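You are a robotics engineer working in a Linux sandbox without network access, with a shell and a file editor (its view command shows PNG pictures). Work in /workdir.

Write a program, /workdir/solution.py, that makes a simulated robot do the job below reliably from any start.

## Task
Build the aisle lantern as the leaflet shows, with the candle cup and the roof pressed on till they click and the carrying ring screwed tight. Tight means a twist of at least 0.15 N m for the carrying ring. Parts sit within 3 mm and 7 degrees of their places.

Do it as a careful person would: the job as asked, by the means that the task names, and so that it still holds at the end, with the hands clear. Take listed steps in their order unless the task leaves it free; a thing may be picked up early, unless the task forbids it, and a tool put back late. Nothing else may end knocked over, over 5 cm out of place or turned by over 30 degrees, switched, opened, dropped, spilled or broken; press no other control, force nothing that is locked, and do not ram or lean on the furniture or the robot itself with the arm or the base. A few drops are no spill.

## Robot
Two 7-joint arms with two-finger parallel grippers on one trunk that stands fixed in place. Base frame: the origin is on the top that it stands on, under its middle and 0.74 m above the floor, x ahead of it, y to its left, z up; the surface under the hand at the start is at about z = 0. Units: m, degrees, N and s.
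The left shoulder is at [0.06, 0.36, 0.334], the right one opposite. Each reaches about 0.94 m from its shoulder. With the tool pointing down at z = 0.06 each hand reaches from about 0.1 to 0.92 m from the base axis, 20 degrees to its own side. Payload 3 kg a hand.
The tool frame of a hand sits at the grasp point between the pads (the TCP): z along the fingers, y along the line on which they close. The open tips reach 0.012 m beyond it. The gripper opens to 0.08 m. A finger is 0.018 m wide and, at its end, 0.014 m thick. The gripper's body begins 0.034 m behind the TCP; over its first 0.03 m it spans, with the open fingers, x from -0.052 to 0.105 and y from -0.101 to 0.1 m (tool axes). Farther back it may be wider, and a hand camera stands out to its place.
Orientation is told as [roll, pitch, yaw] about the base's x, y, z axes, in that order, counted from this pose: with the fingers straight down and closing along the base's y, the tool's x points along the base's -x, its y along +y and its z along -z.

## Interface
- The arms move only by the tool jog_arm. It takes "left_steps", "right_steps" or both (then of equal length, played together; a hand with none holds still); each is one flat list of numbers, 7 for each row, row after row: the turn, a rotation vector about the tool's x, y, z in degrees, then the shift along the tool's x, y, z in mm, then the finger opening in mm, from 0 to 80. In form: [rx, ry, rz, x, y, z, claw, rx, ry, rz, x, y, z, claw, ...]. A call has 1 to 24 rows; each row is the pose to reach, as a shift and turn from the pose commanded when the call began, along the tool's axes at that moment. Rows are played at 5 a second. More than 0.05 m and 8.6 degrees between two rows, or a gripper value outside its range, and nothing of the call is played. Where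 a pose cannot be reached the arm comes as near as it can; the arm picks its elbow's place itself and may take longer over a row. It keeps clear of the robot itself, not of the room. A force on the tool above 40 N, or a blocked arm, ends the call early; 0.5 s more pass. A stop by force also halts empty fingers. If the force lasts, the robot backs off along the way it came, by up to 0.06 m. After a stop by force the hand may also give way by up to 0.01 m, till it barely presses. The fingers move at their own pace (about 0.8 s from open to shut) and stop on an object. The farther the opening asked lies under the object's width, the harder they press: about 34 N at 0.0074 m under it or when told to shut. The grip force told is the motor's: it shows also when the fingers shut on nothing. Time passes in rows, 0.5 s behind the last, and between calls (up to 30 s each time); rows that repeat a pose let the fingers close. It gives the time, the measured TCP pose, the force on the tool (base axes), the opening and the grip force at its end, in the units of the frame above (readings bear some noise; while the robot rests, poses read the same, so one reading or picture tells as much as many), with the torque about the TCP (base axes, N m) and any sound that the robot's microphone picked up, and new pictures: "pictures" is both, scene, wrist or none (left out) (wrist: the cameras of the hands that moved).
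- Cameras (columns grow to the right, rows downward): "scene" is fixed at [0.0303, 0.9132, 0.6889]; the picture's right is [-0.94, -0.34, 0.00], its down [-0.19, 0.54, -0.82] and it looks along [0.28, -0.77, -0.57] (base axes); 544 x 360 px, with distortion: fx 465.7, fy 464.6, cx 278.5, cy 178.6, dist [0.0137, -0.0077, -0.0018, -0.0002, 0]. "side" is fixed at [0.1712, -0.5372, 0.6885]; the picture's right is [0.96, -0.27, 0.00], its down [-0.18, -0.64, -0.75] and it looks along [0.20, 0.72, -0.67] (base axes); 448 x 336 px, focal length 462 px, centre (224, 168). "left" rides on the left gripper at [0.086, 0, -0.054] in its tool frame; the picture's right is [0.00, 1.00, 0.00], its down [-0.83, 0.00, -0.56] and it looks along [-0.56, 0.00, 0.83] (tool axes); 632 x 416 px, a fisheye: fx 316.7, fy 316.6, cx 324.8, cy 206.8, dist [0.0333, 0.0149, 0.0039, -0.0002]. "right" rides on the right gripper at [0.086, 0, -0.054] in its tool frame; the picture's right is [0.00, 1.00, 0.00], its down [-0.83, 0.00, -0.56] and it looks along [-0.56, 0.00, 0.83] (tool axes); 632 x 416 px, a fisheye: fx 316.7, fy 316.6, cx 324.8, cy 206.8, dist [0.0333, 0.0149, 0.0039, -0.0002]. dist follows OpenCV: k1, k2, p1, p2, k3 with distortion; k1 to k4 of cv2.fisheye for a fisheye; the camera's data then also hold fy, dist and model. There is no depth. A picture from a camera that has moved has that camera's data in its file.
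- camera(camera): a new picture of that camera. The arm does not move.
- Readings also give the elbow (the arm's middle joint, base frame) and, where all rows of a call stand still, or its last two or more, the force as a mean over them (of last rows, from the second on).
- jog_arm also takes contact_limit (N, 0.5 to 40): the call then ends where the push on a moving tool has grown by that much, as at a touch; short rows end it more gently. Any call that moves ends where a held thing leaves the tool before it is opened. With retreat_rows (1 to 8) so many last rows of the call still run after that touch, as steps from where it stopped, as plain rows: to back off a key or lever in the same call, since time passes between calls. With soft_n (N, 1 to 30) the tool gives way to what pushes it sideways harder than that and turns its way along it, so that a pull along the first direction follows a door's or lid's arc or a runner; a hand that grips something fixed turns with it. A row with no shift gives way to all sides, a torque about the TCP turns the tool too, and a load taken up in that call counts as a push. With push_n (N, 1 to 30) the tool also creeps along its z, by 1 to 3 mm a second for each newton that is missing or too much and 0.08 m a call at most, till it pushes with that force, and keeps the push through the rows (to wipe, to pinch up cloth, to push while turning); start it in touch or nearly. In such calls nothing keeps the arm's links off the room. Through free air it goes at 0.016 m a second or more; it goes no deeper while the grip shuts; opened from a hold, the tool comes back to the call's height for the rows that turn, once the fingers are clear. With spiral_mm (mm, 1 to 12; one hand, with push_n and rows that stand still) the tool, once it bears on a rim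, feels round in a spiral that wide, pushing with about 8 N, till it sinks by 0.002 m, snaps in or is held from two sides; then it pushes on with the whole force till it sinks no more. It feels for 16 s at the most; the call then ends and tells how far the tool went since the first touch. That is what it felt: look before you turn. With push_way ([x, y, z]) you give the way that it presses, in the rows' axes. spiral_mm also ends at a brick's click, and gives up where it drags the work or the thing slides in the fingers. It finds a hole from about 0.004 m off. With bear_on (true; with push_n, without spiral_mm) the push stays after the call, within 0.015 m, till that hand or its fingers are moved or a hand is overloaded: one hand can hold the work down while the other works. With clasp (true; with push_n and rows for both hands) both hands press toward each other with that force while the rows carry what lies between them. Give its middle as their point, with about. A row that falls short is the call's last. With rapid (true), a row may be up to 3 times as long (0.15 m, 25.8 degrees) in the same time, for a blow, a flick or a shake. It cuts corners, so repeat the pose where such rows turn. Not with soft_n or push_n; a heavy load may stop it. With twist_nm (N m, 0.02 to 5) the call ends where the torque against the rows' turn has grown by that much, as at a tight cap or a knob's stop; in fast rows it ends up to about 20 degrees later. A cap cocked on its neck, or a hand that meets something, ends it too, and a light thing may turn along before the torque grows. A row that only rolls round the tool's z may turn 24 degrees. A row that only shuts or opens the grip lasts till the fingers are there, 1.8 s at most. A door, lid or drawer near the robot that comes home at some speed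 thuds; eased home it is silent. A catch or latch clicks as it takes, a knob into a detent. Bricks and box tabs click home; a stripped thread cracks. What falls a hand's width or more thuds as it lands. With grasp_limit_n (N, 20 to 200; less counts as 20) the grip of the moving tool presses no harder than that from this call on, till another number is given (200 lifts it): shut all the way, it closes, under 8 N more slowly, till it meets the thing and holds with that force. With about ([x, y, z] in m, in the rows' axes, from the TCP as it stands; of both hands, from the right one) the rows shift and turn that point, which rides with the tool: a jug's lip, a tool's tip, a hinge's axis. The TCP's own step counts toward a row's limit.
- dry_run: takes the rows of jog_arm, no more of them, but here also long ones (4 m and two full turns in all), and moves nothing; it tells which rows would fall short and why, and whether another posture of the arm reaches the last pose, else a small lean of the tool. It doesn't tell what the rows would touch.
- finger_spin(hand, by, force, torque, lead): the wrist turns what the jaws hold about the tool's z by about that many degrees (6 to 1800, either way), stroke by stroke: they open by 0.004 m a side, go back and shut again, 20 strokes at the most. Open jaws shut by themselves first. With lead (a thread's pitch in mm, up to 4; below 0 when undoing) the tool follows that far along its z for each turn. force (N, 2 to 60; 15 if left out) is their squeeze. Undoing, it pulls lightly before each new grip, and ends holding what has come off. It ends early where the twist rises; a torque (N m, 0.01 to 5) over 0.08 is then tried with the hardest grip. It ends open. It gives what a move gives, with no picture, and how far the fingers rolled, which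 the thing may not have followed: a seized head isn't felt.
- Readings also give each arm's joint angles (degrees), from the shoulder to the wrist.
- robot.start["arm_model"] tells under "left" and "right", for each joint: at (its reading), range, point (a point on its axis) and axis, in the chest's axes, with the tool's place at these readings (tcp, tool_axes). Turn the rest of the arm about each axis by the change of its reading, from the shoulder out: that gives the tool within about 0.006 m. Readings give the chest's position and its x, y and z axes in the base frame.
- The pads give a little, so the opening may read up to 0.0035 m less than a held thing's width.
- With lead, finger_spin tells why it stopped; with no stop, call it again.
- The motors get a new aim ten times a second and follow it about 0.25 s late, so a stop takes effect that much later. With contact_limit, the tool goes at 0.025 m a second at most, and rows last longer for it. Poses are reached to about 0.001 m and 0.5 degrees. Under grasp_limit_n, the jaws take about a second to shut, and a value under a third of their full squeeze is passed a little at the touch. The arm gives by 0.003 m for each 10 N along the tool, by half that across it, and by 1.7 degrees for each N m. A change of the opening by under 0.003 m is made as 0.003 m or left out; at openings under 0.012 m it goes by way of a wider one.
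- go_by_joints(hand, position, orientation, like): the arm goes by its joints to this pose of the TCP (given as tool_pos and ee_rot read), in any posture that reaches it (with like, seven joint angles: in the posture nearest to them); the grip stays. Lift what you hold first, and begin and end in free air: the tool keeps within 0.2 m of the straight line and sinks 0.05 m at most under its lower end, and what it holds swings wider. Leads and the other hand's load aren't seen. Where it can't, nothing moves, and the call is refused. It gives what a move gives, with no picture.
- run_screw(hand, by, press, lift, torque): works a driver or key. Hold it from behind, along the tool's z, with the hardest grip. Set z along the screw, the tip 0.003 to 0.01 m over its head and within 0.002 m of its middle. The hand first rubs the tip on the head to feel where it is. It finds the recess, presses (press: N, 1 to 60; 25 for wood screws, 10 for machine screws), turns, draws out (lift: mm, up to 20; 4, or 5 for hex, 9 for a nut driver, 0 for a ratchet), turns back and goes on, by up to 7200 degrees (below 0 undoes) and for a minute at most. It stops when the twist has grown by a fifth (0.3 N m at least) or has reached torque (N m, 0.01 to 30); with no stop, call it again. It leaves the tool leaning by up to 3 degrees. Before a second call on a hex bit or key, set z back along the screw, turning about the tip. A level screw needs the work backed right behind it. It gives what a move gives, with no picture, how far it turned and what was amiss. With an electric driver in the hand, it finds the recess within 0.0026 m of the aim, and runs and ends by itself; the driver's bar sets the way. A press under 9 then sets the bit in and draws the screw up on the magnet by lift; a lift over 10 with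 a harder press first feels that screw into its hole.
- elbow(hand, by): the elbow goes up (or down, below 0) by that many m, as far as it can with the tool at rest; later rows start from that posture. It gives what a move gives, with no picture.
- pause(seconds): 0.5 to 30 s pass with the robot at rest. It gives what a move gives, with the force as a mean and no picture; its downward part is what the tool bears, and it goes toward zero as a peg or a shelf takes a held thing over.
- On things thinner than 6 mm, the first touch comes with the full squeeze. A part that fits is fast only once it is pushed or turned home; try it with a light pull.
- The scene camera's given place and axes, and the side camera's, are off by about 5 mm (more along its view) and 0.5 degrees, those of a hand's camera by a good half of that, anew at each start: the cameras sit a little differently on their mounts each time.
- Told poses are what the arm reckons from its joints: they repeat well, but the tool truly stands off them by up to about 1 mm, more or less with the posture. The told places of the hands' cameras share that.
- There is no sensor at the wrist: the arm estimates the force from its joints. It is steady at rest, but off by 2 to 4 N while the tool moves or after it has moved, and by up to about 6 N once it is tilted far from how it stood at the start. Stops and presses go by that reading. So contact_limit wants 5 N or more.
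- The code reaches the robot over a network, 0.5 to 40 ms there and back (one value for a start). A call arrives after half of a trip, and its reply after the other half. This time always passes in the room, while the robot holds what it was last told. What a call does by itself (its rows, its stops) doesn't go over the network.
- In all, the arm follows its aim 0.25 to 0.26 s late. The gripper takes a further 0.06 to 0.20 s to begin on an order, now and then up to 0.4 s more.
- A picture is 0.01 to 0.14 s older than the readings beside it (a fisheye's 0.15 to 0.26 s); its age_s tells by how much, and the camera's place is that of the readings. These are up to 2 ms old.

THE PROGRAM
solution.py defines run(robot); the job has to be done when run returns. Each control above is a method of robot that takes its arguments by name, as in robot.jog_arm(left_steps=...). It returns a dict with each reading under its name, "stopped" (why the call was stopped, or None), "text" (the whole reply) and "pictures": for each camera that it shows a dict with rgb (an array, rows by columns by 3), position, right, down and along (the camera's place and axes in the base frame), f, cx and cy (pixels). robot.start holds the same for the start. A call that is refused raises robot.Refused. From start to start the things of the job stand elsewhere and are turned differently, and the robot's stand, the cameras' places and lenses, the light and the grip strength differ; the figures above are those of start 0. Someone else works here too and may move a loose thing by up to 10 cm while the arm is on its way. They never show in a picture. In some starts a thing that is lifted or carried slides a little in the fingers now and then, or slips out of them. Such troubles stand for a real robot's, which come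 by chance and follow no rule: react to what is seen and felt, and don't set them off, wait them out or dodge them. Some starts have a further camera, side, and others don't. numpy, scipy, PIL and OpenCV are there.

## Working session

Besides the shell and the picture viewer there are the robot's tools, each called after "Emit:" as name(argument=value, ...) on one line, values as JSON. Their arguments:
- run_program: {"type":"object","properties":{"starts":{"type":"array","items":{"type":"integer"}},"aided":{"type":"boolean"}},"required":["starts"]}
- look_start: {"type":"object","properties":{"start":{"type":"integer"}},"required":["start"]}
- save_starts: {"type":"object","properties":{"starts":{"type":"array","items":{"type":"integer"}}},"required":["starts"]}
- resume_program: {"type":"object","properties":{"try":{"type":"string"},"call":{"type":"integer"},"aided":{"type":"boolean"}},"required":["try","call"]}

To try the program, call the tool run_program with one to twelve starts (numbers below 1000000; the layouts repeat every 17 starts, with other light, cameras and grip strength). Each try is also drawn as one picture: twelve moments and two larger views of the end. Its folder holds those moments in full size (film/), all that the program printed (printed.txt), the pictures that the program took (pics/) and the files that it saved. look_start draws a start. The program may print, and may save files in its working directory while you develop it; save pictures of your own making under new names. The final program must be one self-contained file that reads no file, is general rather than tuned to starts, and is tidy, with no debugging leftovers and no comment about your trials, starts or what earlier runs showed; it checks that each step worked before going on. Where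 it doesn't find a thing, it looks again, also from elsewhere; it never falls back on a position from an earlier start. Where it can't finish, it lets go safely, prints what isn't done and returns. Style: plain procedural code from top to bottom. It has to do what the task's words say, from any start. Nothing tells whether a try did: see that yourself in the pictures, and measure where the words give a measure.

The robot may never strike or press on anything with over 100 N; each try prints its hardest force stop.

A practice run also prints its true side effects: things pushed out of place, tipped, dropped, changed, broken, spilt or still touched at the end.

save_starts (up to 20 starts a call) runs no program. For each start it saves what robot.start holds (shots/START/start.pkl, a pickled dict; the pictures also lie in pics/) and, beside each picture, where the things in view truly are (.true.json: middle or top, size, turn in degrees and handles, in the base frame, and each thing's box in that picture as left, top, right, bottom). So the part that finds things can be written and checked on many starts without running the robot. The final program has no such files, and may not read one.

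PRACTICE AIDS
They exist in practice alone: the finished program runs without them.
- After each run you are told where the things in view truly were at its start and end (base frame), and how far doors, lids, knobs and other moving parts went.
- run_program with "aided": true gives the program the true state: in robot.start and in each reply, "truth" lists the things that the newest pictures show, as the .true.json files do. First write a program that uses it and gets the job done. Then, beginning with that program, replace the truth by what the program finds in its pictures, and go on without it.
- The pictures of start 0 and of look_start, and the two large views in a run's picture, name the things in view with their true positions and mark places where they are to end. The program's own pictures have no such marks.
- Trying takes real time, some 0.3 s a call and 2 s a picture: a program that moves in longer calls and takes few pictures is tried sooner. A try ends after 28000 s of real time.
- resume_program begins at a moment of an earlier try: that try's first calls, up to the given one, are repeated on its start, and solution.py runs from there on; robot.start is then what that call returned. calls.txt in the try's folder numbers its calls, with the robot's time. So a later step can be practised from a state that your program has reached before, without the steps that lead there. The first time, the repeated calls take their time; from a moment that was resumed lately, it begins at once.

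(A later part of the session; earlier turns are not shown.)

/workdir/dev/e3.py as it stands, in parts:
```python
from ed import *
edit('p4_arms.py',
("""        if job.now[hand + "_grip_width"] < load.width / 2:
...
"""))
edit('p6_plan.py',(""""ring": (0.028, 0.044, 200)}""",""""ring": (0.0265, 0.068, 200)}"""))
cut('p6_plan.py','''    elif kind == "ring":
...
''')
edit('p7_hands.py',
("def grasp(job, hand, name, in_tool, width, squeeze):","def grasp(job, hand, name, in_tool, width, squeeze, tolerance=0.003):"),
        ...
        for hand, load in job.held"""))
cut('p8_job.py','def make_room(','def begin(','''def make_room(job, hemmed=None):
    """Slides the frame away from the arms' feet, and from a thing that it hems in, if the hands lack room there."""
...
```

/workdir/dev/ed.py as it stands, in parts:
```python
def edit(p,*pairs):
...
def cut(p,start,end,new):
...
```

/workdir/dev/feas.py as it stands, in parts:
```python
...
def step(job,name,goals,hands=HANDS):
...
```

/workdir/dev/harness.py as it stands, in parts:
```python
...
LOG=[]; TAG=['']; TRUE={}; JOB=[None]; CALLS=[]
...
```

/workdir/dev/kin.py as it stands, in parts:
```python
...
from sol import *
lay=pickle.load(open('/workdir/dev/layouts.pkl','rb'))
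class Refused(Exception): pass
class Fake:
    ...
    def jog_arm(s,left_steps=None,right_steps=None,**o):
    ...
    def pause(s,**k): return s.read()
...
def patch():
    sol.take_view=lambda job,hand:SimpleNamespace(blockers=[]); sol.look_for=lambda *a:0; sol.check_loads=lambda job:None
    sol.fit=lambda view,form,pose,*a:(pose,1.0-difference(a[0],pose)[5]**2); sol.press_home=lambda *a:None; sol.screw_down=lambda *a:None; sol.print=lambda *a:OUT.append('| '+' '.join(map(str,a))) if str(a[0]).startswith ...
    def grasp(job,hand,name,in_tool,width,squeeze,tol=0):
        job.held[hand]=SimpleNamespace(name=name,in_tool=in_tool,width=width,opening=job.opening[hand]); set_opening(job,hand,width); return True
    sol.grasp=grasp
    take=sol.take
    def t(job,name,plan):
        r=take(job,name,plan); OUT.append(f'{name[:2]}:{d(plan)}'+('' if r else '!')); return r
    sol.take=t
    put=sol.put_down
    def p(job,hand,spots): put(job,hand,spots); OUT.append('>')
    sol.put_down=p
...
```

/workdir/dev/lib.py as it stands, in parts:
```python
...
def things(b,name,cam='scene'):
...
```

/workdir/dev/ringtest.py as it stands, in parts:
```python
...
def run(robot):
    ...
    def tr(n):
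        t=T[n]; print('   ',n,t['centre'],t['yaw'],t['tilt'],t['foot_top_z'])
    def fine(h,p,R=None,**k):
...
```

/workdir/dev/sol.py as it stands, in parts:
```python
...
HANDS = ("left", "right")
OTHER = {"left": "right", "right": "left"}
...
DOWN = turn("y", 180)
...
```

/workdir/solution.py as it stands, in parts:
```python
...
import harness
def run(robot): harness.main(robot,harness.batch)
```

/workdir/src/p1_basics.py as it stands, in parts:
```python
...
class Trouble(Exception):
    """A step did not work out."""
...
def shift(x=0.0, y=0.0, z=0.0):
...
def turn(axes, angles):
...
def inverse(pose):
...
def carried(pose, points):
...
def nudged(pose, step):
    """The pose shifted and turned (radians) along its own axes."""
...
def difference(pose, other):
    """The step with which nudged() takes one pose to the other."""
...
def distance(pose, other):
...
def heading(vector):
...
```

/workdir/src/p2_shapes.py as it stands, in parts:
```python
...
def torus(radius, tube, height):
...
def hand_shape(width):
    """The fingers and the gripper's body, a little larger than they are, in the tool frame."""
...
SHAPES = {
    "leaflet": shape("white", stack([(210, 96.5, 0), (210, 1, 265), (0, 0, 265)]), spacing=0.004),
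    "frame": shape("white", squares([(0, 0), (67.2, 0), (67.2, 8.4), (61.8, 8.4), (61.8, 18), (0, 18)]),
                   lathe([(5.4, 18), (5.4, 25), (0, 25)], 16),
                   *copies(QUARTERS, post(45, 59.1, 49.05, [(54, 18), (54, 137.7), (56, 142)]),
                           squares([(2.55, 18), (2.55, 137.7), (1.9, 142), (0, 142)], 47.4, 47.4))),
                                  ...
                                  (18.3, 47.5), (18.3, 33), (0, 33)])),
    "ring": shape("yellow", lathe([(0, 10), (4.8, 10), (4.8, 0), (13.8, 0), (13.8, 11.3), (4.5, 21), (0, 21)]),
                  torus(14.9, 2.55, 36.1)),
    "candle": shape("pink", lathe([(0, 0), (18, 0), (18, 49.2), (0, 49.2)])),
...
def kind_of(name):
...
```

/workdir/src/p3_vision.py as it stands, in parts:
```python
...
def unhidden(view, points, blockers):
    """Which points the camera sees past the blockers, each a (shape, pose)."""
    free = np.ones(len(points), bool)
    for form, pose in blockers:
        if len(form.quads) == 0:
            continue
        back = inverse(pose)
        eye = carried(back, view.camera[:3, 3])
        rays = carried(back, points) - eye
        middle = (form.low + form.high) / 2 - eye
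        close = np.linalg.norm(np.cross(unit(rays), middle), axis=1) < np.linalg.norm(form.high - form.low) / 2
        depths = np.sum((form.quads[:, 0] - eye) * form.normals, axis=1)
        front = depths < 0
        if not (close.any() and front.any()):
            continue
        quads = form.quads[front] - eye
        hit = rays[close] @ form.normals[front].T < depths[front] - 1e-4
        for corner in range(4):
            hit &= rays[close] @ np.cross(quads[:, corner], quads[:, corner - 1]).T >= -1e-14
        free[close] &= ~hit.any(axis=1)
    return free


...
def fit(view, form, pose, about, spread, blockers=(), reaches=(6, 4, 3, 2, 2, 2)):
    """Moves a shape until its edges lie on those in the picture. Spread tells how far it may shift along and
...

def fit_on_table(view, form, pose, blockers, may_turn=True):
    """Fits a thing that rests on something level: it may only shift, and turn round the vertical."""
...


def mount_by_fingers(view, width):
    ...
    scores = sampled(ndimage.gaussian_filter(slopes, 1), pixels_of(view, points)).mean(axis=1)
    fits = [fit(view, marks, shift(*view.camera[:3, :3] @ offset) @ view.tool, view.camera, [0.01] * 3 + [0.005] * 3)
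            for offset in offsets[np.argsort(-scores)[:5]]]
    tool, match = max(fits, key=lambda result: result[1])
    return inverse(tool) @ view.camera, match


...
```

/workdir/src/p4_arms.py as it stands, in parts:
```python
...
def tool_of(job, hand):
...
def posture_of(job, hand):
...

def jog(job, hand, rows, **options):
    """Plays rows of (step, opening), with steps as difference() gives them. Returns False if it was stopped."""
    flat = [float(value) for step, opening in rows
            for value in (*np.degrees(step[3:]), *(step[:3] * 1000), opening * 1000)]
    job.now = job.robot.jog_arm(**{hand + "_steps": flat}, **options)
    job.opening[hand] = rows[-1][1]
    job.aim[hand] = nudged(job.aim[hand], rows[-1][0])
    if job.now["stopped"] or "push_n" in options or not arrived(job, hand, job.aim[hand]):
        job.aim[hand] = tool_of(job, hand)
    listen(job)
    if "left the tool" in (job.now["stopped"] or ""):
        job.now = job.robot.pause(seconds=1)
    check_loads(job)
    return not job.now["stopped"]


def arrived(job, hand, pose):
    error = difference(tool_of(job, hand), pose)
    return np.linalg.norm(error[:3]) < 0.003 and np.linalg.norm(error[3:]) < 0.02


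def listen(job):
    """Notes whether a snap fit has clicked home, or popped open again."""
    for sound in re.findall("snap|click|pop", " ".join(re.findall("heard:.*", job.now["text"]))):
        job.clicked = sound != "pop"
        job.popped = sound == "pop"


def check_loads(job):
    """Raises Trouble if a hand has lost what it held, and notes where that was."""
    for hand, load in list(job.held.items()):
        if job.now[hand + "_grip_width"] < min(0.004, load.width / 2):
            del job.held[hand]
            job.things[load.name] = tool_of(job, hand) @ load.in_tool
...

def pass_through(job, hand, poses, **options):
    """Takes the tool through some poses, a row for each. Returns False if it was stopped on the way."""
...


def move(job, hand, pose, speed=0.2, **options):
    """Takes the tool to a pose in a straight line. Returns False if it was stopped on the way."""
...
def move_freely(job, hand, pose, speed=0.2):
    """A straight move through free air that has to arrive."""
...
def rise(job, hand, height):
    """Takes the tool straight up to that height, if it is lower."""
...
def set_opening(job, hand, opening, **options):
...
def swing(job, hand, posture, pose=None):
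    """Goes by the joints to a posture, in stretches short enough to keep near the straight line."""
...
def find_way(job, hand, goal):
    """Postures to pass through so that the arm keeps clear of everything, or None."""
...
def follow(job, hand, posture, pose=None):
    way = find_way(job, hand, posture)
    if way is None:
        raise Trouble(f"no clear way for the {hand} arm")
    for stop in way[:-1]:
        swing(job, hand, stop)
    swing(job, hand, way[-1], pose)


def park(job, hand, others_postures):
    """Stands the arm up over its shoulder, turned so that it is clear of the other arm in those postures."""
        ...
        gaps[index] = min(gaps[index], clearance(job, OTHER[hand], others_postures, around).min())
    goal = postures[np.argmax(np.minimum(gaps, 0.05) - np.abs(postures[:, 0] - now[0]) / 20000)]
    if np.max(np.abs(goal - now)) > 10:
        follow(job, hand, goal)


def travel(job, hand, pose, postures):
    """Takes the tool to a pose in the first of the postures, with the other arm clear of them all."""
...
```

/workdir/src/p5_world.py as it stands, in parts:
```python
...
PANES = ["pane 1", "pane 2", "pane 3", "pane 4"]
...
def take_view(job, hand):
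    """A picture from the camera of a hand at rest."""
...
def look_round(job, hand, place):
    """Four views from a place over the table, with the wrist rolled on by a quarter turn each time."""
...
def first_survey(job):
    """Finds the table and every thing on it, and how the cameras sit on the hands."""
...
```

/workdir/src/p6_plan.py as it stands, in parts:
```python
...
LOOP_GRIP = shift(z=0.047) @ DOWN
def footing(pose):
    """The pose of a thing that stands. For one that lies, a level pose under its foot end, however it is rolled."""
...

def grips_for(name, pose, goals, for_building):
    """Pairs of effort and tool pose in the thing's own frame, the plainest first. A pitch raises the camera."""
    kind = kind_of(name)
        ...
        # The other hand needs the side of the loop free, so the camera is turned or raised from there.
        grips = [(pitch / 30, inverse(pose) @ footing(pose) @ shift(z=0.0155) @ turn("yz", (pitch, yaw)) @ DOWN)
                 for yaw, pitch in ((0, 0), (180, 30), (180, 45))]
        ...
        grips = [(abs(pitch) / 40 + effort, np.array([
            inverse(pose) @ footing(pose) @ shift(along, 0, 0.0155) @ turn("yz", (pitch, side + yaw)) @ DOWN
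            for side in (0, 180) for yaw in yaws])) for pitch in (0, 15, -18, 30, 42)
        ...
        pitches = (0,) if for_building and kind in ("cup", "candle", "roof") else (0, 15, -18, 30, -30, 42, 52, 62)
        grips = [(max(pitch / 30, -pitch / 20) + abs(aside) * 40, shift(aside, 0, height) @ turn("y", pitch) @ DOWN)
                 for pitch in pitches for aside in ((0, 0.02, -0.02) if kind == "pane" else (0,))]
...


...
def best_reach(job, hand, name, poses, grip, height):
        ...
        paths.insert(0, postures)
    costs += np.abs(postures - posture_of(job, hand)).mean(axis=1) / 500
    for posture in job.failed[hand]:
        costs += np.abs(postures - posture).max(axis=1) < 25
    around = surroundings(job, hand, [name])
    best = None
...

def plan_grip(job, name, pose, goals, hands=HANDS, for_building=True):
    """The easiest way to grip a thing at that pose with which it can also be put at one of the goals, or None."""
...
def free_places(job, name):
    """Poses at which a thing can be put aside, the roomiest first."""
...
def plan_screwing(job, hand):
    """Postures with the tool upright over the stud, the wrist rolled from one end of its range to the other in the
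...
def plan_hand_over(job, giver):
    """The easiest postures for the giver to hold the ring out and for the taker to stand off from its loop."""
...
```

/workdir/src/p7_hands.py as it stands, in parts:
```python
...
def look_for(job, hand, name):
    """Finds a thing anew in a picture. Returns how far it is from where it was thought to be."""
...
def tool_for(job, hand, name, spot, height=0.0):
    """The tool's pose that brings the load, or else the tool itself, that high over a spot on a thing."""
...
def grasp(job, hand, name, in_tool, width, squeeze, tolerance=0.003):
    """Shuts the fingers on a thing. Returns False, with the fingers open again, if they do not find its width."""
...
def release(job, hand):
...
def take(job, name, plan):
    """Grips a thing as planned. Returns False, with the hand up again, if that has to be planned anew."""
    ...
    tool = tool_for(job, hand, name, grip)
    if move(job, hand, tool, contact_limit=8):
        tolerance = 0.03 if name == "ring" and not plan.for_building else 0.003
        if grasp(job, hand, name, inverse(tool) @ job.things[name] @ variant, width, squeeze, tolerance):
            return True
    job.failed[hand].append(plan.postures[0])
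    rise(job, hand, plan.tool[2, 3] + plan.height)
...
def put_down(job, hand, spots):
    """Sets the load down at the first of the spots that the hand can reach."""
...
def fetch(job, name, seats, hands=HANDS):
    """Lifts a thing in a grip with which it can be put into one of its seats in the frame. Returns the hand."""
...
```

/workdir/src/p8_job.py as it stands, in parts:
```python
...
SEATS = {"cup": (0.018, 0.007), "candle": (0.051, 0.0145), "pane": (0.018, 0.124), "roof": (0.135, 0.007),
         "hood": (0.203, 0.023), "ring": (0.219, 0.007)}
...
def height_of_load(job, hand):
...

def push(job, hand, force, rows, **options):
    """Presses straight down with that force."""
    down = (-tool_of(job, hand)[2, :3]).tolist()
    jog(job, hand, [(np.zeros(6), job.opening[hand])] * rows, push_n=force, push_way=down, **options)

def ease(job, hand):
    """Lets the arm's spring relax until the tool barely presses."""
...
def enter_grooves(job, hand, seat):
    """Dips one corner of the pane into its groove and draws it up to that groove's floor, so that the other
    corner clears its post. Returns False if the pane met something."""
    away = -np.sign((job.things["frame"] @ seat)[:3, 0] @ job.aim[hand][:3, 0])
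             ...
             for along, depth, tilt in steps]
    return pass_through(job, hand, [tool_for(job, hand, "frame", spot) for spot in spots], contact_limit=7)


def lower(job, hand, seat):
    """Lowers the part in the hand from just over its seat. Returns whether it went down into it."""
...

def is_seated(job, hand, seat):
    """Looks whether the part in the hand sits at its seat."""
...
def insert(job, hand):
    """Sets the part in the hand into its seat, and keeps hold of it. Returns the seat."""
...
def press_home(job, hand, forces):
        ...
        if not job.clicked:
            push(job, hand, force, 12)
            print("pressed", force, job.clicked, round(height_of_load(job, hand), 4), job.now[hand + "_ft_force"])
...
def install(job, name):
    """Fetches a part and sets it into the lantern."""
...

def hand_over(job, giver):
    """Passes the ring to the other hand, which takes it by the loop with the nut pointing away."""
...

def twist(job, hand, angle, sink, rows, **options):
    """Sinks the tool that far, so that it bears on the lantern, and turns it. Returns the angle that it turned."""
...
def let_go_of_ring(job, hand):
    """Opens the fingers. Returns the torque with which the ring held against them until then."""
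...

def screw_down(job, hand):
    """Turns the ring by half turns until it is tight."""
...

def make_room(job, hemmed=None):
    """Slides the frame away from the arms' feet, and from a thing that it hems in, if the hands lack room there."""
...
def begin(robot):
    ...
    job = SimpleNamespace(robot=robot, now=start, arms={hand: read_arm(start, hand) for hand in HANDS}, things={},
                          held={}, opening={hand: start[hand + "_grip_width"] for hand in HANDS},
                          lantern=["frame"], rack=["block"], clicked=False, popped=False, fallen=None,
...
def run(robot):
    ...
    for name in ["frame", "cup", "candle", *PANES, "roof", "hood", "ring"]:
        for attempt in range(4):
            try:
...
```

```bash
cd /workdir/dev; cat > /tmp/e.py <<'EOF'
import sys; sys.path.insert(0,'/workdir/dev')
from ed import *
edit('p2_shapes.py',('(13.8, 0), (13.8, 11.3), (4.5, 21)','(14, 0), (14, 11.2), (4.5, 21)'),('torus(14.9, 2.55, 36.1)','torus(15.1, 2.85, 36.6)'))
edit('p3_vision.py',('def fit_on_table(','''def best_fit(view, form, guesses, about, spread, blockers):
    """The pose and match of the best fit from several first guesses."""
    return max((fit(view, form, guess, about, spread, blockers) for guess in guesses), key=lambda result: result[1])


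def fit_on_table('''),
('''    fits = [fit(view, marks, shift(*view.camera[:3, :3] @ offset) @ view.tool, view.camera, [0.01] * 3 + [0.005] * 3)
            for offset in offsets[np.argsort(-scores)[:5]]]
    tool, match = max(fits, key=lambda result: result[1])
''','''    guesses = [shift(*view.camera[:3, :3] @ offset) @ view.tool for offset in offsets[np.argsort(-scores)[:5]]]
    tool, match = best_fit(view, marks, guesses, view.camera, [0.01] * 3 + [0.005] * 3, ())
'''))
cut('p4_arms.py','def jog(','def pass_through(','''def jog(job, hand, rows, **options):
    """Plays rows of (step, opening), with steps as difference() gives them. Returns False if it was stopped."""
    flat = [float(value) for step, opening in rows
            for value in (*np.degrees(step[3:]), *(step[:3] * 1000), opening * 1000)]
    job.now = job.robot.jog_arm(**{hand + "_steps": flat}, **options)
    job.opening[hand] = rows[-1][1]
    job.aim[hand] = nudged(job.aim[hand], rows[-1][0])
    if job.now["stopped"] or "push_n" in options or not arrived(job, hand, job.aim[hand]):
        job.aim[hand] = tool_of(job, hand)
    take_note(job)
    return not job.now["stopped"]


def arrived(job, hand, pose):
    error = difference(tool_of(job, hand), pose)
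    return np.linalg.norm(error[:3]) < 0.003 and np.linalg.norm(error[3:]) < 0.02


def take_note(job):
    """Notes whether a snap fit was heard to shut or to pop open. Raises Trouble if a hand has lost its load."""
    for sound in re.findall("snap|click|pop", " ".join(re.findall("heard:.*", job.now["text"]))):
        job.clicked, job.popped = sound != "pop", sound == "pop"
    if "left the tool" in (job.now["stopped"] or ""):
        job.now = {**job.robot.pause(seconds=1.5), "stopped": job.now["stopped"]}
    for hand, load in list(job.held.items()):
        if job.now[hand + "_grip_width"] < min(0.004, load.width / 2):
            del job.held[hand]
            job.things[load.name] = tool_of(job, hand) @ load.in_tool
            job.fallen = load.name
            raise Trouble(f"the {load.name} slipped out of the fingers")


''')
edit('p4_arms.py',('''        listen(job)
        check_loads(job)''','''        take_note(job)'''),
('''    way = find_way(job, hand, posture)
    if way is None:
        raise Trouble(f"no clear way for the {hand} arm")
    for stop in way[:-1]:
        swing(job, hand, stop)
    swing(job, hand, way[-1], pose)
''','''    """Takes the arm to a posture. One that it does not get to stays on the list of those to avoid."""
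    job.failed[hand].append(posture)
    way = find_way(job, hand, posture)
    if way is None:
        raise Trouble(f"no clear way for the {hand} arm")
    for stop in way[:-1]:
        swing(job, hand, stop)
    swing(job, hand, way[-1], pose)
    job.failed[hand].pop()
'''),
('''    goal = postures[np.argmax(np.minimum(gaps, 0.05) - np.abs(postures[:, 0] - now[0]) / 20000)]
''','''    effort = np.abs(postures[:, 0] - now[0]) / 20000 + 0.02 * failures_near(job, hand, postures)
    goal = postures[np.argmax(np.minimum(gaps, 0.05) - effort)]
'''),
('def park(','''def failures_near(job, hand, postures):
    """For each posture, how often the arm has failed in one like it."""
    return sum(np.abs(postures - failed).max(axis=1) < 25 for failed in job.failed[hand])


def park('''))
edit('p5_world.py',('    check_loads(job)\n','    take_note(job)\n'))
edit('p6_plan.py',('''    costs += np.abs(postures - posture_of(job, hand)).mean(axis=1) / 500
    for posture in job.failed[hand]:
        costs += np.abs(postures - posture).max(axis=1) < 25
''','''    costs += np.abs(postures - posture_of(job, hand)).mean(axis=1) / 500 + failures_near(job, hand, postures)
'''),
('def grips_for(','''def pitched(height, pitch):
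    """The tool at that height over the table, or as much higher as keeps its tips off it. A pitch raises the camera."""
    tips = 0.012 * np.cos(np.radians(pitch)) + 0.009 * abs(np.sin(np.radians(pitch)))
    return shift(z=max(height, tips + 0.002)) @ turn("y", pitch) @ DOWN


def grips_for('''),
(' the plainest first. A pitch raises the camera."""',' the plainest first."""'),
('inverse(pose) @ footing(pose) @ shift(z=0.0155) @ turn("yz", (pitch, yaw)) @ DOWN)','inverse(pose) @ footing(pose) @ turn("z", yaw) @ pitched(0.0155, pitch))'),
('shift(along, 0, 0.0155) @ turn("yz", (pitch, side + yaw)) @ DOWN','shift(along) @ turn("z", side + yaw) @ pitched(0.0155, pitch)'),
('shift(aside, 0, height) @ turn("y", pitch) @ DOWN)','shift(aside) @ pitched(height, pitch))'))
edit('p7_hands.py',('''    if move(job, hand, tool, contact_limit=8):
        tolerance = 0.03 if name == "ring" and not plan.for_building else 0.003
        if grasp(job, hand, name, inverse(tool) @ job.things[name] @ variant, width, squeeze, tolerance):
''','''    move(job, hand, tool, contact_limit=8)
    if distance(job.aim[hand], tool) < 0.002:
        tolerance = 0.03 if name == "ring" and not plan.for_building else 0.003
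        if grasp(job, hand, name, inverse(job.aim[hand]) @ job.things[name] @ variant, width, squeeze, tolerance):
'''))
cut('p8_job.py','def lower(','def is_seated(','''def feel_in(job, hand, seat):
    """Lowers the part slowly past where it meets the lantern, and a little aside each time it lands on a rim.
    Returns the seat as it was felt, or None."""
    entry = SEATS[job.held[hand].name][1]
    along, across = (job.aim[hand][:3, :2].T @ job.things["frame"][:3, :3])[:, :2]
    for x, y in ((0, 0), (1, 0), (-1, 0), (0, 1), (0, -1), (1.3, 1.3), (-1.3, -1.3), (-1.3, 1.3), (1.3, -1.3)):
        felt = shift(*(x * along + y * across) / 1000) @ seat
        move(job, hand, tool_for(job, hand, "frame", felt, entry + 0.004), contact_limit=9)
        if move(job, hand, tool_for(job, hand, "frame", felt, entry - 0.004), 0.008, contact_limit=7):
            return felt
        print("rim", x, y, round(height_of_load(job, hand) - seat[2, 3], 4))
    return None


def lower(job, hand, seat):
    """Lowers the part in the hand from just over its seat. Returns whether it went down into it."""
    kind = kind_of(job.held[hand].name)
    height, entry = SEATS[kind]
    felt = (enter_grooves if kind == "pane" else feel_in)(job, hand, seat)
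    if felt is None:
        return False
    for limit in (7, 9):
        if height + 0.0025 < height_of_load(job, hand) < height + entry - 0.002:
            move(job, hand, tool_for(job, hand, "frame", felt, -0.0005), contact_limit=limit)
    print(kind, "down", round(height_of_load(job, hand) - height, 4), job.now[hand + "_ft_force"], job.clicked)
    return height_of_load(job, hand) < height + 0.0035


''')
edit('p8_job.py',('Returns False if the pane met something.','Returns the seat, or None if the pane met something.'),
('''    return pass_through(job, hand, [tool_for(job, hand, "frame", spot) for spot in spots], contact_limit=7)''',
'''    tools = [tool_for(job, hand, "frame", spot) for spot in spots]
    return seat if pass_through(job, hand, tools, contact_limit=7) else None'''),
('opening={hand: start[hand + "_grip_width"] for hand in HANDS}','opening={hand: 0.08 for hand in HANDS}'),
('def push(job, hand, force, rows, **options):','def push(job, hand, force):'),
('] * rows, push_n=force, push_way=down, **options)','] * 12, push_n=force, push_way=down)'),
('push(job, hand, force, 12)','push(job, hand, force)'))
cut('p8_job.py','def hand_over(','def twist(','''def sight_ring(job, taker, ring):
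    """Finds the ring in the other hand; it may have swung between the fingers and rolled round its own axis."""
    view, giver = take_view(job, taker), OTHER[taker]
    blockers = view.blockers + [(hand_shape(job.held[giver].width), tool_of(job, giver))]
    guesses = [tool_of(job, giver) @ turn("y", swung) @ inverse(tool_of(job, giver)) @ ring @ turn("z", roll)
               for swung in (0, -6, 6, -13, 13) for roll in (0, -20, 20, -40, 40, -65, 65)]
    seen, match = best_fit(view, SHAPES["ring"], guesses, ring, (0.0015, 0.0015, 0.001, 0.03, 0.03, 0.2), blockers)
    print("ring seen", round(match, 2), np.round(difference(ring, seen), 4))
    return seen if match > 0.3 else ring


def hand_over(job, giver):
    """Passes the ring to the other hand, which takes it by the loop with the nut pointing away."""
    taker = OTHER[giver]
    plan = plan_hand_over(job, giver)
    if plan is None:
        put_down(job, giver, free_places(job, "ring"))
        raise Trouble("the ring cannot be handed over with this grip")
    set_opening(job, taker, 0.024)
    travel(job, giver, plan.offer, plan.giving[None])
    follow(job, taker, plan.waiting)
    ring = tool_of(job, giver) @ job.held[giver].in_tool
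    for stand_off in (0.045, 0.025):
        ring = sight_ring(job, taker, ring)
        move_freely(job, taker, ring @ plan.grip @ shift(z=-stand_off))
    taken = (move(job, taker, ring @ plan.grip, contact_limit=8)
             and grasp(job, taker, "ring", inverse(plan.grip), 0.0055, 200))
    if taken:
        release(job, giver)
    move(job, taker, ring @ plan.grip @ shift(z=-0.12), 0.1)
    if not taken:
        raise Trouble("the other hand missed the ring")


''')
cut('p8_job.py','def screw_down(','def make_room(','''def grip_loop(job, hand, foot):
    """Grips the loop of the ring on the stud, with the tool's roll as it is."""
    yaw = heading(-tool_of(job, hand)[:3, 0])
    move(job, hand, shift(*job.things["roof"][:2, 3], foot) @ turn("z", yaw) @ LOOP_GRIP, contact_limit=8)
    if not grasp(job, hand, "ring", inverse(LOOP_GRIP), 0.0055, 200):
        raise Trouble("the fingers missed the ring's loop")


def screw_down(job, hand):
    """Turns the ring by half turns until it is tight."""
    roll = plan_screwing(job, hand)[:, 6]
    way = np.sign(roll[-1] - roll[0])
    turned, sink = 0, 0.0015
    let_go_of_ring(job, hand)
    if job.popped:
        grip_loop(job, hand, 0.219)
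        push(job, hand, 28)
        ease(job, hand)
        let_go_of_ring(job, hand)
    for _ in range(16):
        if (posture_of(job, hand)[6] - roll[0]) * way > 180:
            jog(job, hand, [(np.radians([0, 0, 0, 0, 0, -22.5 * min(row, 8)]), 0.06) for row in range(1, 10)])
        if look_for(job, hand, "roof") > 0.006:
            sink = 0.0035
        grip_loop(job, hand, max(0.215, 0.219 - 0.00125 * turned / 360))
        stroke = min(180, (roll[-1] - posture_of(job, hand)[6]) * way)
        turned += twist(job, hand, stroke, sink, 24, twist_nm=0.45)
        stopped = job.now["stopped"]
        if stopped:
            turned += twist(job, hand, 5, sink, 6)
        force = job.now[hand + "_ft_force"]
        torque = let_go_of_ring(job, hand)
        print("stroke", round(turned), bool(stopped), force, round(torque, 2))
        if torque > 0.3 and turned > 800:
            return
    raise Trouble("the ring does not get tight")


def fit_ring(job):
    """Fetches the ring, sets it on the stud and screws it tight."""
    givers = [OTHER[hand] for hand in HANDS if plan_screwing(job, hand) is not None]
    hand = fetch(job, "ring", [], givers)
    if job.held[hand].width > 0.015:
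        hand_over(job, hand)
        hand = OTHER[hand]
    insert(job, hand)
    ease(job, hand)
    screw_down(job, hand)
    job.lantern.append("ring")
    rise(job, hand, 0.36)


''')
edit('p8_job.py',('for attempt in range(4):','for attempt in range(10):'))
EOF
python3 /tmp/e.py && python3 build.py && sed -i 's/sol.check_loads=lambda job:None/sol.take_note=lambda job:None/' kin.py
cat >> harness.py <<'EOF'
def number(): 
    import os; return int(os.getcwd().split('start')[-1])
def survey(spy):
    job=sol.begin(spy)
    for h in sol.HANDS: sol.rise(job,h,0.4)
    sol.first_survey(job); return job
def drop(job,hand,rows,tilt=0):
    """lift at the usual pace and let go in the given row"""
    load=job.held.pop(hand); T=job.aim[hand]
    R=[(sol.difference(T,sol.shift(z=0.0175*min(i,8))@T@sol.turn('y',-tilt*min(i,8)/8)),0 if i<rows else min(0.08,load.width+0.005)) for i in range(1,11)]
    sol.jog(job,hand,R); job.things[load.name]=T@load.in_tool; job.now=job.robot.pause(seconds=2)
def report(job,hand,name,round_=True):
    n0=len(LOG); at=job.things[name][:3,3]
    if round_:
        place=np.array([*at[:2],0.3]); b=job.arms[hand].points[0,:2]; d=np.linalg.norm(place[:2]-b)
        if d<0.33: place[:2]=b+(place[:2]-b)/d*0.33
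        sol.look_round(job,hand,place)
    else: sol.take_view(job,hand)
    ts={}
    for l in LOG[n0:]:
        for t in l[2].get('truth') or []:
            if truth.NAMES.get(t['name'])==sol.kind_of(name): ts[str(t['centre'])]=t
    return list(ts.values()),n0
def drops(spy):
    job=survey(spy); n=number(); rng=np.random.default_rng(n); k=n%4
    sol.make_room(job)
    for p in sol.PANES[:k]: sol.install(job,p)
    name=sol.PANES[k]; slot=job.things[name]
    for trial in range(5):
        plan=sol.plan_grip(job,name,job.things[name],[],for_building=False)
        if not sol.take(job,name,plan): continue
        rows=int(rng.integers(2,6)); drop(job,plan.hand,rows); job.things[name]=slot
        ts,n0=report(job,plan.hand,name,False)
        if any(np.linalg.norm(np.array(t['centre'])-sol.carried(slot,np.array([0,0,0.0615])))<0.005 for t in ts): print('DROP back in slot',rows); continue
        ts,n0=report(job,plan.hand,name); B=sol.inverse(job.things['block'])
        for t in ts:
            if t['tilt']>5 or t['centre'][2]<0.06: print('DROP',name,rows,'pics',n0,'in block',np.round(sol.carried(B,np.array(t['centre'])),3),'yaw',round(t['yaw']-sol.heading(job.things['block'][:3,0])),'tilt',t['tilt'],t['foot_top_z'])
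        break
    for name in ('candle','cup')[::1 if n%2 else -1]:
        for trial in range(4):
            plan=sol.plan_grip(job,name,job.things[name],[],for_building=False)
            if plan is None: break
            if not sol.take(job,name,plan): continue
            rows=int(rng.integers(3,8)); tilt=0 if trial<1 else 30+10*trial; drop(job,plan.hand,rows,tilt)
            ts,n0=report(job,plan.hand,name)
            print('DROP',name,rows,tilt,'pics',n0,np.round(job.things[name][:2,3],3),[(t['centre'],t['yaw'],t['tilt']) for t in ts])
            if not ts or ts[0]['tilt']>10: del job.things[name]; break
            job.things[name]=sol.shift(*ts[0]['centre'][:2])
EOF
sed -i 's/harness.batch/harness.drops/' ../solution.py; export OMP_NUM_THREADS=1; ./kin.sh "[4,7]"
```

```text
1763 lines
4  fr:l-0.1/-0 cu:r3.2/42 > cu:r0.6/-0 ca:r1.9/-0 pa:r0.9/-0 pa:r0.9/-0 pa:r0.9/-0 pa:r0.2/-0 ro:r0.0/-0 ho:l0.3/-0 ri:r4.6/-18 > ri:r0.8/-0 (55s)
7  cu:r0.5/-0 ca:l1.2/-0 pa:l0.9/-0 pa:l0.9/-0 pa:r1.0/-0 pa:r0.2/-0 ro:r0.8/15 > ro:r0.1/-0 ho:r0.3/-0 ri:r0.3/-0 (15s)
```

Emit:
run_program(starts=[35,36,37,41,42,43,44,45,46,48,49,54], aided=true)

```text
start 35: the program ran to its end; ended at 174 s after 91 calls; force stops 0; side effects: none; picture: runs/025_start35/film.png
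truly, at the start (base frame, m): lantern frame middle [0.324, 0.023, 0.072], turned 5.0 degrees; votive candle middle [0.218, 0.204, 0.026], turned 6.0 degrees; lantern pane middle [0.38, -0.096, 0.07], turned 5.0 degrees; lantern pane middle [0.384, -0.14, 0.07], turned 5.0 degrees; lantern pane middle [0.388, -0.191, 0.07], turned 5.0 degrees; lantern pane middle [0.392, -0.236, 0.07], turned 5.0 degrees; chimney hood middle [0.19, -0.112, 0.006], turned 166.0 degrees; candle cup middle [0.393, 0.176, 0.024], turned 132.0 degrees; lantern roof middle [0.356, 0.386, 0.046], turned 158.0 degrees; carrying ring middle [0.49, -0.063, 0.01], turned 41.0 degrees; leaflet middle [0.618, 0.239, 0.133], turned -97.0 degrees; pane block middle [0.386, -0.166, 0.016], turned -85.0 degrees
truly, at the end (base frame, m): lantern frame middle [0.324, 0.023, 0.072], turned 5.0 degrees; votive candle middle [0.218, 0.204, 0.026], turned 6.0 degrees; lantern pane middle [0.38, -0.096, 0.07], turned 5.0 degrees; lantern pane middle [0.382, -0.142, 0.07], turned 5.0 degrees; lantern pane middle [0.273, 0.019, 0.08], turned -85.0 degrees; lantern pane middle [0.329, -0.029, 0.08], turned 5.0 degrees; chimney hood middle [0.19, -0.112, 0.006], turned 166.0 degrees; candle cup middle [0.393, 0.176, 0.024], turned 132.0 degrees; lantern roof middle [0.356, 0.386, 0.046], turned 158.0 degrees; carrying ring middle [0.49, -0.063, 0.01], turned 41.0 degrees; pane block middle [0.386, -0.166, 0.016], turned -85.0 degrees

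start 36: the program ran to its end; ended at 340 s after 196 calls; force stops 0; side effects: none; picture: runs/025_start36/film.png
truly, at the start (base frame, m): lantern frame middle [0.267, 0.106, 0.072], turned 96.0 degrees; votive candle middle [0.214, 0.272, 0.026], turned -41.0 degrees; lantern pane middle [0.368, -0.018, 0.07], turned 11.0 degrees; lantern pane middle [0.376, -0.062, 0.07], turned 11.0 degrees; lantern pane middle [0.385, -0.112, 0.07], turned 11.0 degrees; lantern pane middle [0.394, -0.156, 0.07], turned 11.0 degrees; chimney hood middle [0.1, -0.148, 0.006], turned 169.0 degrees; candle cup middle [0.444, 0.169, 0.024], turned 180.0 degrees; lantern roof middle [0.388, 0.368, 0.046], turned 11.0 degrees; carrying ring middle [0.078, 0.142, 0.01], turned -131.0 degrees; leaflet middle [0.591, 0.45, 0.133], turned -90.0 degrees; pane block middle [0.381, -0.087, 0.016], turned -79.0 degrees
truly, at the end (base frame, m): lantern frame middle [0.267, 0.106, 0.072], turned 96.0 degrees; votive candle middle [0.234, 0.264, 0.018], turned -124.0 degrees; lantern pane middle [0.368, -0.018, 0.07], turned 11.0 degrees; lantern pane middle [0.376, -0.062, 0.07], turned 11.0 degrees; lantern pane middle [0.385, -0.112, 0.07], turned 11.0 degrees; lantern pane middle [0.396, -0.16, 0.07], turned 11.0 degrees; chimney hood middle [0.1, -0.148, 0.006], turned 169.0 degrees; candle cup middle [0.495, 0.214, 0.021], turned 94.0 degrees; lantern roof middle [0.388, 0.368, 0.046], turned 11.0 degrees; carrying ring middle [0.078, 0.142, 0.01], turned -131.0 degrees

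start 37: the program ran to its end; ended at 268 s after 151 calls; force stops 0; side effects: none; picture: runs/025_start37/film.png
truly, at the start (base frame, m): lantern frame middle [0.238, -0.099, 0.072], turned -174.0 degrees; votive candle middle [0.474, 0.051, 0.026], turned 34.0 degrees; lantern pane middle [0.552, -0.171, 0.07], turned -30.0 degrees; lantern pane middle [0.53, -0.21, 0.07], turned -30.0 degrees; lantern pane middle [0.504, -0.254, 0.07], turned -30.0 degrees; lantern pane middle [0.482, -0.293, 0.07], turned -30.0 degrees; chimney hood middle [0.334, -0.337, 0.006], turned 134.0 degrees; candle cup middle [0.21, 0.297, 0.024], turned 117.0 degrees; lantern roof middle [0.339, 0.158, 0.046], turned 113.0 degrees; carrying ring middle [0.259, -0.438, 0.01], turned 10.0 degrees; leaflet middle [0.629, 0.184, 0.133], turned -93.0 degrees; pane block middle [0.517, -0.232, 0.016], turned -120.0 degrees
truly, at the end (base frame, m): lantern frame middle [0.238, -0.099, 0.072], turned -174.0 degrees; votive candle middle [0.508, 0.044, 0.028], turned 53.0 degrees; lantern pane middle [0.553, -0.169, 0.07], turned -30.0 degrees; lantern pane middle [0.531, -0.209, 0.07], turned -30.0 degrees; lantern pane middle [0.521, -0.23, 0.084], turned -30.0 degrees; lantern pane middle [0.244, -0.151, 0.08], turned 6.0 degrees; chimney hood middle [0.334, -0.337, 0.006], turned 134.0 degrees; candle cup middle [0.243, 0.39, 0.024], turned -156.0 degrees; lantern roof middle [0.339, 0.158, 0.046], turned 113.0 degrees; carrying ring middle [0.259, -0.438, 0.01], turned 10.0 degrees

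start 41: the program ran to its end; ended at 88 s after 41 calls; force stops 0; side effects: none; picture: runs/025_start41/film.png
truly, at the start (base frame, m): lantern frame middle [0.412, 0.17, 0.072], turned 90.0 degrees; votive candle middle [0.406, 0.391, 0.026], turned -103.0 degrees; lantern pane middle [0.378, -0.005, 0.07], turned 4.0 degrees; lantern pane middle [0.381, -0.05, 0.07], turned 4.0 degrees; lantern pane middle [0.384, -0.101, 0.07], turned 4.0 degrees; lantern pane middle [0.387, -0.145, 0.07], turned 4.0 degrees; chimney hood middle [0.466, -0.244, 0.006], turned 63.0 degrees; candle cup middle [0.226, 0.107, 0.024], turned 136.0 degrees; lantern roof middle [0.267, 0.324, 0.046], turned -93.0 degrees; carrying ring middle [0.497, -0.023, 0.01], turned 74.0 degrees; leaflet middle [0.609, 0.511, 0.133], turned -78.0 degrees; pane block middle [0.383, -0.075, 0.016], turned -86.0 degrees
truly, at the end (base frame, m): lantern frame middle [0.412, 0.17, 0.072], turned 90.0 degrees; votive candle middle [0.406, 0.391, 0.026], turned -103.0 degrees; lantern pane middle [0.378, -0.005, 0.07], turned 4.0 degrees; lantern pane middle [0.381, -0.05, 0.07], turned 4.0 degrees; lantern pane middle [0.384, -0.101, 0.07], turned 4.0 degrees; lantern pane middle [0.387, -0.149, 0.07], turned 4.0 degrees; chimney hood middle [0.466, -0.244, 0.006], turned 63.0 degrees; candle cup middle [0.226, 0.107, 0.024], turned 136.0 degrees; lantern roof middle [0.267, 0.324, 0.046], turned -93.0 degrees; carrying ring middle [0.497, -0.023, 0.01], turned 74.0 degrees; pane block middle [0.383, -0.075, 0.016], turned -86.0 degrees

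start 42: the program ran to its end; ended at 314 s after 179 calls; force stops 0; side effects: lantern cup is still touched; picture: runs/025_start42/film.png
truly, at the start (base frame, m): lantern frame middle [0.288, 0.005, 0.072], turned -102.0 degrees; votive candle middle [0.503, 0.137, 0.026], turned -175.0 degrees; lantern pane middle [0.457, -0.048, 0.07], turned -2.0 degrees; lantern pane middle [0.455, -0.093, 0.07], turned -2.0 degrees; lantern pane middle [0.453, -0.144, 0.07], turned -2.0 degrees; lantern pane middle [0.451, -0.189, 0.07], turned -2.0 degrees; chimney hood middle [0.285, -0.227, 0.006], turned -51.0 degrees; candle cup middle [0.312, 0.38, 0.024], turned 56.0 degrees; lantern roof middle [0.369, 0.262, 0.046], turned -82.0 degrees; carrying ring middle [0.236, 0.163, 0.01], turned -176.0 degrees; leaflet middle [0.641, 0.372, 0.133], turned -89.0 degrees; pane block middle [0.454, -0.118, 0.016], turned -92.0 degrees
truly, at the end (base frame, m): lantern frame middle [0.288, 0.005, 0.072], turned -102.0 degrees; votive candle middle [0.503, 0.137, 0.026], turned -175.0 degrees; lantern pane middle [0.457, -0.046, 0.07], turned -2.0 degrees; lantern pane middle [0.453, -0.092, 0.07], turned -2.0 degrees; lantern pane middle [0.299, 0.056, 0.08], turned -12.0 degrees; lantern pane middle [0.238, 0.016, 0.08], turned 78.0 degrees; chimney hood middle [0.285, -0.227, 0.006], turned -51.0 degrees; candle cup middle [0.444, 0.28, 0.226], turned 48.0 degrees; lantern roof middle [0.369, 0.262, 0.046], turned -82.0 degrees; carrying ring middle [0.236, 0.163, 0.01], turned -176.0 degrees; leaflet middle [0.641, 0.372, 0.133], turned -89.0 degrees

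start 43: the program ran to its end; ended at 453 s after 252 calls; force stops 0; side effects: none; picture: runs/025_start43/film.png
truly, at the start (base frame, m): lantern frame middle [0.402, 0.195, 0.072], turned 60.0 degrees; votive candle middle [0.236, 0.281, 0.026], turned -180.0 degrees; lantern pane middle [0.247, 0.019, 0.07], turned 27.0 degrees; lantern pane middle [0.267, -0.021, 0.07], turned 27.0 degrees; lantern pane middle [0.291, -0.066, 0.07], turned 27.0 degrees; lantern pane middle [0.311, -0.106, 0.07], turned 27.0 degrees; chimney hood middle [0.194, 0.135, 0.006], turned 5.0 degrees; candle cup middle [0.169, 0.266, 0.024], turned -135.0 degrees; lantern roof middle [0.282, 0.447, 0.046], turned 0.0 degrees; carrying ring middle [0.413, -0.015, 0.01], turned -127.0 degrees; leaflet middle [0.551, 0.544, 0.133], turned -88.0 degrees
truly, at the end (base frame, m): lantern frame middle [0.402, 0.195, 0.072], turned 60.0 degrees; votive candle middle [0.274, 0.298, 0.026], turned 179.0 degrees; lantern pane middle [0.122, 0.011, 0.002], turned 112.0 degrees; lantern pane middle [0.429, 0.239, 0.08], turned -30.0 degrees; lantern pane middle [0.377, 0.15, 0.08], turned -30.0 degrees; lantern pane middle [0.448, 0.169, 0.08], turned 60.0 degrees; chimney hood middle [0.194, 0.135, 0.006], turned 5.0 degrees; candle cup middle [0.169, 0.266, 0.024], turned -135.0 degrees; lantern roof middle [0.282, 0.447, 0.046], turned 0.0 degrees; carrying ring middle [0.413, -0.015, 0.01], turned -127.0 degrees; pane block middle [0.279, -0.043, 0.016], turned -63.0 degrees

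start 44: the program ran to its end; ended at 293 s after 163 calls; force stops 0; side effects: none; picture: runs/025_start44/film.png
truly, at the start (base frame, m): lantern frame middle [0.139, 0.122, 0.072], turned -131.0 degrees; votive candle middle [0.333, 0.433, 0.026], turned 28.0 degrees; lantern pane middle [0.372, -0.009, 0.07], turned -79.0 degrees; lantern pane middle [0.328, -0.017, 0.07], turned -79.0 degrees; lantern pane middle [0.278, -0.028, 0.07], turned -79.0 degrees; lantern pane middle [0.234, -0.036, 0.07], turned -79.0 degrees; chimney hood middle [0.366, 0.212, 0.006], turned 146.0 degrees; candle cup middle [0.467, 0.13, 0.024], turned -72.0 degrees; lantern roof middle [0.518, 0.392, 0.046], turned 36.0 degrees; carrying ring middle [0.125, -0.054, 0.01], turned -115.0 degrees; leaflet middle [0.685, 0.092, 0.133], turned -134.0 degrees; pane block middle [0.303, -0.023, 0.016], turned -169.0 degrees
truly, at the end (base frame, m): lantern frame middle [0.215, 0.127, 0.072], turned -131.0 degrees; votive candle middle [0.333, 0.434, 0.026], turned 30.0 degrees; lantern pane middle [0.372, -0.009, 0.07], turned -79.0 degrees; lantern pane middle [0.327, -0.018, 0.07], turned -79.0 degrees; lantern pane middle [0.282, -0.027, 0.07], turned -79.0 degrees; lantern pane middle [0.26, -0.034, 0.084], turned -79.0 degrees; chimney hood middle [0.366, 0.212, 0.006], turned 146.0 degrees; candle cup middle [0.42, 0.01, 0.021], turned -160.0 degrees; lantern roof middle [0.518, 0.392, 0.046], turned 36.0 degrees; carrying ring middle [0.125, -0.054, 0.01], turned -115.0 degrees

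start 45: the program ran to its end; ended at 341 s after 204 calls; force stops 0; side effects: none; picture: runs/025_start45/film.png
truly, at the start (base frame, m): lantern frame middle [0.215, 0.013, 0.072], turned 88.0 degrees; votive candle middle [0.402, 0.111, 0.026], turned -75.0 degrees; lantern pane middle [0.447, -0.031, 0.07], turned -2.0 degrees; lantern pane middle [0.445, -0.075, 0.07], turned -2.0 degrees; lantern pane middle [0.443, -0.127, 0.07], turned -2.0 degrees; lantern pane middle [0.441, -0.171, 0.07], turned -2.0 degrees; chimney hood middle [0.477, -0.264, 0.006], turned 172.0 degrees; candle cup middle [0.223, 0.193, 0.024], turned -180.0 degrees; lantern roof middle [0.375, 0.33, 0.046], turned 127.0 degrees; carrying ring middle [0.334, -0.077, 0.01], turned 26.0 degrees; leaflet middle [0.609, 0.356, 0.133], turned -87.0 degrees; pane block middle [0.444, -0.101, 0.016], turned -92.0 degrees
truly, at the end (base frame, m): lantern frame middle [0.246, 0.039, 0.072], turned 88.0 degrees; votive candle middle [0.444, 0.085, 0.018], turned -123.0 degrees; lantern pane middle [0.447, -0.031, 0.07], turned -2.0 degrees; lantern pane middle [0.445, -0.075, 0.07], turned -2.0 degrees; lantern pane middle [0.442, -0.125, 0.07], turned -2.0 degrees; lantern pane middle [0.297, 0.037, 0.08], turned 88.0 degrees; chimney hood middle [0.477, -0.264, 0.006], turned 172.0 degrees; candle cup middle [0.221, 0.226, 0.021], turned 177.0 degrees; lantern roof middle [0.375, 0.33, 0.046], turned 127.0 degrees; carrying ring middle [0.334, -0.077, 0.01], turned 26.0 degrees

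start 46: the program ran to its end; ended at 133 s after 67 calls; force stops 0; side effects: none; picture: runs/025_start46/film.png
truly, at the start (base frame, m): lantern frame middle [0.332, 0.133, 0.072], turned -9.0 degrees; votive candle middle [0.209, 0.204, 0.026], turned 94.0 degrees; lantern pane middle [0.305, 0.006, 0.07], turned -1.0 degrees; lantern pane middle [0.304, -0.038, 0.07], turned -1.0 degrees; lantern pane middle [0.303, -0.089, 0.07], turned -1.0 degrees; lantern pane middle [0.302, -0.134, 0.07], turned -1.0 degrees; chimney hood middle [0.48, 0.199, 0.006], turned -50.0 degrees; candle cup middle [0.214, 0.307, 0.024], turned 98.0 degrees; lantern roof middle [0.398, 0.35, 0.046], turned 145.0 degrees; carrying ring middle [0.145, 0.119, 0.01], turned 70.0 degrees; leaflet middle [0.651, 0.334, 0.133], turned -89.0 degrees; pane block middle [0.303, -0.064, 0.016], turned -91.0 degrees
truly, at the end (base frame, m): lantern frame middle [0.332, 0.133, 0.072], turned -9.0 degrees; votive candle middle [0.209, 0.204, 0.026], turned 94.0 degrees; lantern pane middle [0.305, 0.007, 0.07], turned -1.0 degrees; lantern pane middle [0.304, -0.038, 0.07], turned -1.0 degrees; lantern pane middle [0.302, -0.09, 0.07], turned -1.0 degrees; lantern pane middle [0.383, 0.125, 0.08], turned -99.0 degrees; chimney hood middle [0.48, 0.199, 0.006], turned -50.0 degrees; candle cup middle [0.214, 0.307, 0.024], turned 98.0 degrees; lantern roof middle [0.398, 0.35, 0.046], turned 145.0 degrees; carrying ring middle [0.145, 0.119, 0.01], turned 70.0 degrees; pane block middle [0.303, -0.064, 0.016], turned -91.0 degrees

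start 48: the program ran to its end; ended at 261 s after 147 calls; force stops 0; side effects: none; picture: runs/025_start48/film.png
truly, at the start (base frame, m): lantern frame middle [0.353, 0.166, 0.072], turned 40.0 degrees; votive candle middle [0.318, 0.339, 0.026], turned 69.0 degrees; lantern pane middle [0.233, 0.031, 0.07], turned -36.0 degrees; lantern pane middle [0.207, -0.005, 0.07], turned -36.0 degrees; lantern pane middle [0.176, -0.047, 0.07], turned -36.0 degrees; lantern pane middle [0.15, -0.082, 0.07], turned -36.0 degrees; chimney hood middle [0.426, -0.066, 0.006], turned -48.0 degrees; candle cup middle [0.504, 0.135, 0.024], turned 4.0 degrees; lantern roof middle [0.52, 0.347, 0.046], turned -15.0 degrees; carrying ring middle [0.136, 0.074, 0.01], turned 63.0 degrees; leaflet middle [0.701, 0.105, 0.133], turned -138.0 degrees
truly, at the end (base frame, m): lantern frame middle [0.353, 0.166, 0.072], turned 40.0 degrees; votive candle middle [0.371, 0.341, 0.018], turned 92.0 degrees; lantern pane middle [0.233, 0.031, 0.07], turned -36.0 degrees; lantern pane middle [0.207, -0.005, 0.07], turned -36.0 degrees; lantern pane middle [0.179, -0.043, 0.07], turned -36.0 degrees; lantern pane middle [0.166, -0.063, 0.084], turned -36.0 degrees; chimney hood middle [0.426, -0.066, 0.006], turned -48.0 degrees; candle cup middle [0.533, 0.169, 0.021], turned -63.0 degrees; lantern roof middle [0.52, 0.347, 0.046], turned -15.0 degrees; carrying ring middle [0.136, 0.074, 0.01], turned 63.0 degrees

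start 49: the program ran to its end; ended at 238 s after 138 calls; force stops 0; side effects: none; picture: runs/025_start49/film.png
truly, at the start (base frame, m): lantern frame middle [0.228, 0.106, 0.072], turned -159.0 degrees; votive candle middle [0.159, 0.243, 0.026], turned -155.0 degrees; lantern pane middle [0.386, 0.097, 0.07], turned 2.0 degrees; lantern pane middle [0.388, 0.053, 0.07], turned 2.0 degrees; lantern pane middle [0.391, 0.001, 0.07], turned 2.0 degrees; lantern pane middle [0.393, -0.043, 0.07], turned 2.0 degrees; chimney hood middle [0.381, -0.217, 0.006], turned 179.0 degrees; candle cup middle [0.29, 0.31, 0.024], turned -50.0 degrees; lantern roof middle [0.26, 0.488, 0.046], turned 19.0 degrees; carrying ring middle [0.467, -0.16, 0.01], turned 95.0 degrees; leaflet middle [0.636, 0.463, 0.133], turned -87.0 degrees; pane block middle [0.389, 0.027, 0.016], turned -88.0 degrees
truly, at the end (base frame, m): lantern frame middle [0.228, 0.106, 0.072], turned -159.0 degrees; votive candle middle [0.161, 0.247, 0.026], turned -155.0 degrees; lantern pane middle [0.386, 0.097, 0.07], turned 2.0 degrees; lantern pane middle [0.388, 0.051, 0.07], turned 2.0 degrees; lantern pane middle [0.393, 0.005, 0.07], turned 2.0 degrees; lantern pane middle [0.246, 0.058, 0.08], turned 21.0 degrees; chimney hood middle [0.381, -0.217, 0.006], turned 179.0 degrees; candle cup middle [0.29, 0.31, 0.024], turned -50.0 degrees; lantern roof middle [0.26, 0.488, 0.046], turned 19.0 degrees; carrying ring middle [0.467, -0.16, 0.01], turned 95.0 degrees; pane block middle [0.389, 0.027, 0.016], turned -88.0 degrees

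start 54: the program ran to its end; ended at 227 s after 123 calls; force stops 0; side effects: none; picture: runs/025_start54/film.png
truly, at the start (base frame, m): lantern frame middle [0.238, -0.099, 0.072], turned -174.0 degrees; votive candle middle [0.474, 0.051, 0.026], turned 34.0 degrees; lantern pane middle [0.552, -0.171, 0.07], turned -30.0 degrees; lantern pane middle [0.53, -0.21, 0.07], turned -30.0 degrees; lantern pane middle [0.504, -0.254, 0.07], turned -30.0 degrees; lantern pane middle [0.482, -0.293, 0.07], turned -30.0 degrees; chimney hood middle [0.334, -0.337, 0.006], turned 134.0 degrees; candle cup middle [0.21, 0.297, 0.024], turned 117.0 degrees; lantern roof middle [0.339, 0.158, 0.046], turned 113.0 degrees; carrying ring middle [0.259, -0.438, 0.01], turned 10.0 degrees; leaflet middle [0.629, 0.184, 0.133], turned -93.0 degrees; pane block middle [0.517, -0.232, 0.016], turned -120.0 degrees
truly, at the end (base frame, m): lantern frame middle [0.238, -0.099, 0.072], turned -174.0 degrees; votive candle middle [0.474, 0.051, 0.026], turned 34.0 degrees; lantern pane middle [0.552, -0.171, 0.07], turned -30.0 degrees; lantern pane middle [0.513, -0.202, 0.07], turned -30.0 degrees; lantern pane middle [0.29, -0.094, 0.08], turned -84.0 degrees; lantern pane middle [0.243, -0.151, 0.08], turned 6.0 degrees; chimney hood middle [0.334, -0.337, 0.006], turned 134.0 degrees; candle cup middle [0.209, 0.297, 0.024], turned 119.0 degrees; lantern roof middle [0.339, 0.158, 0.046], turned 113.0 degrees; carrying ring middle [0.259, -0.438, 0.01], turned 10.0 degrees; leaflet middle [0.629, 0.184, 0.133], turned -93.0 degrees
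```

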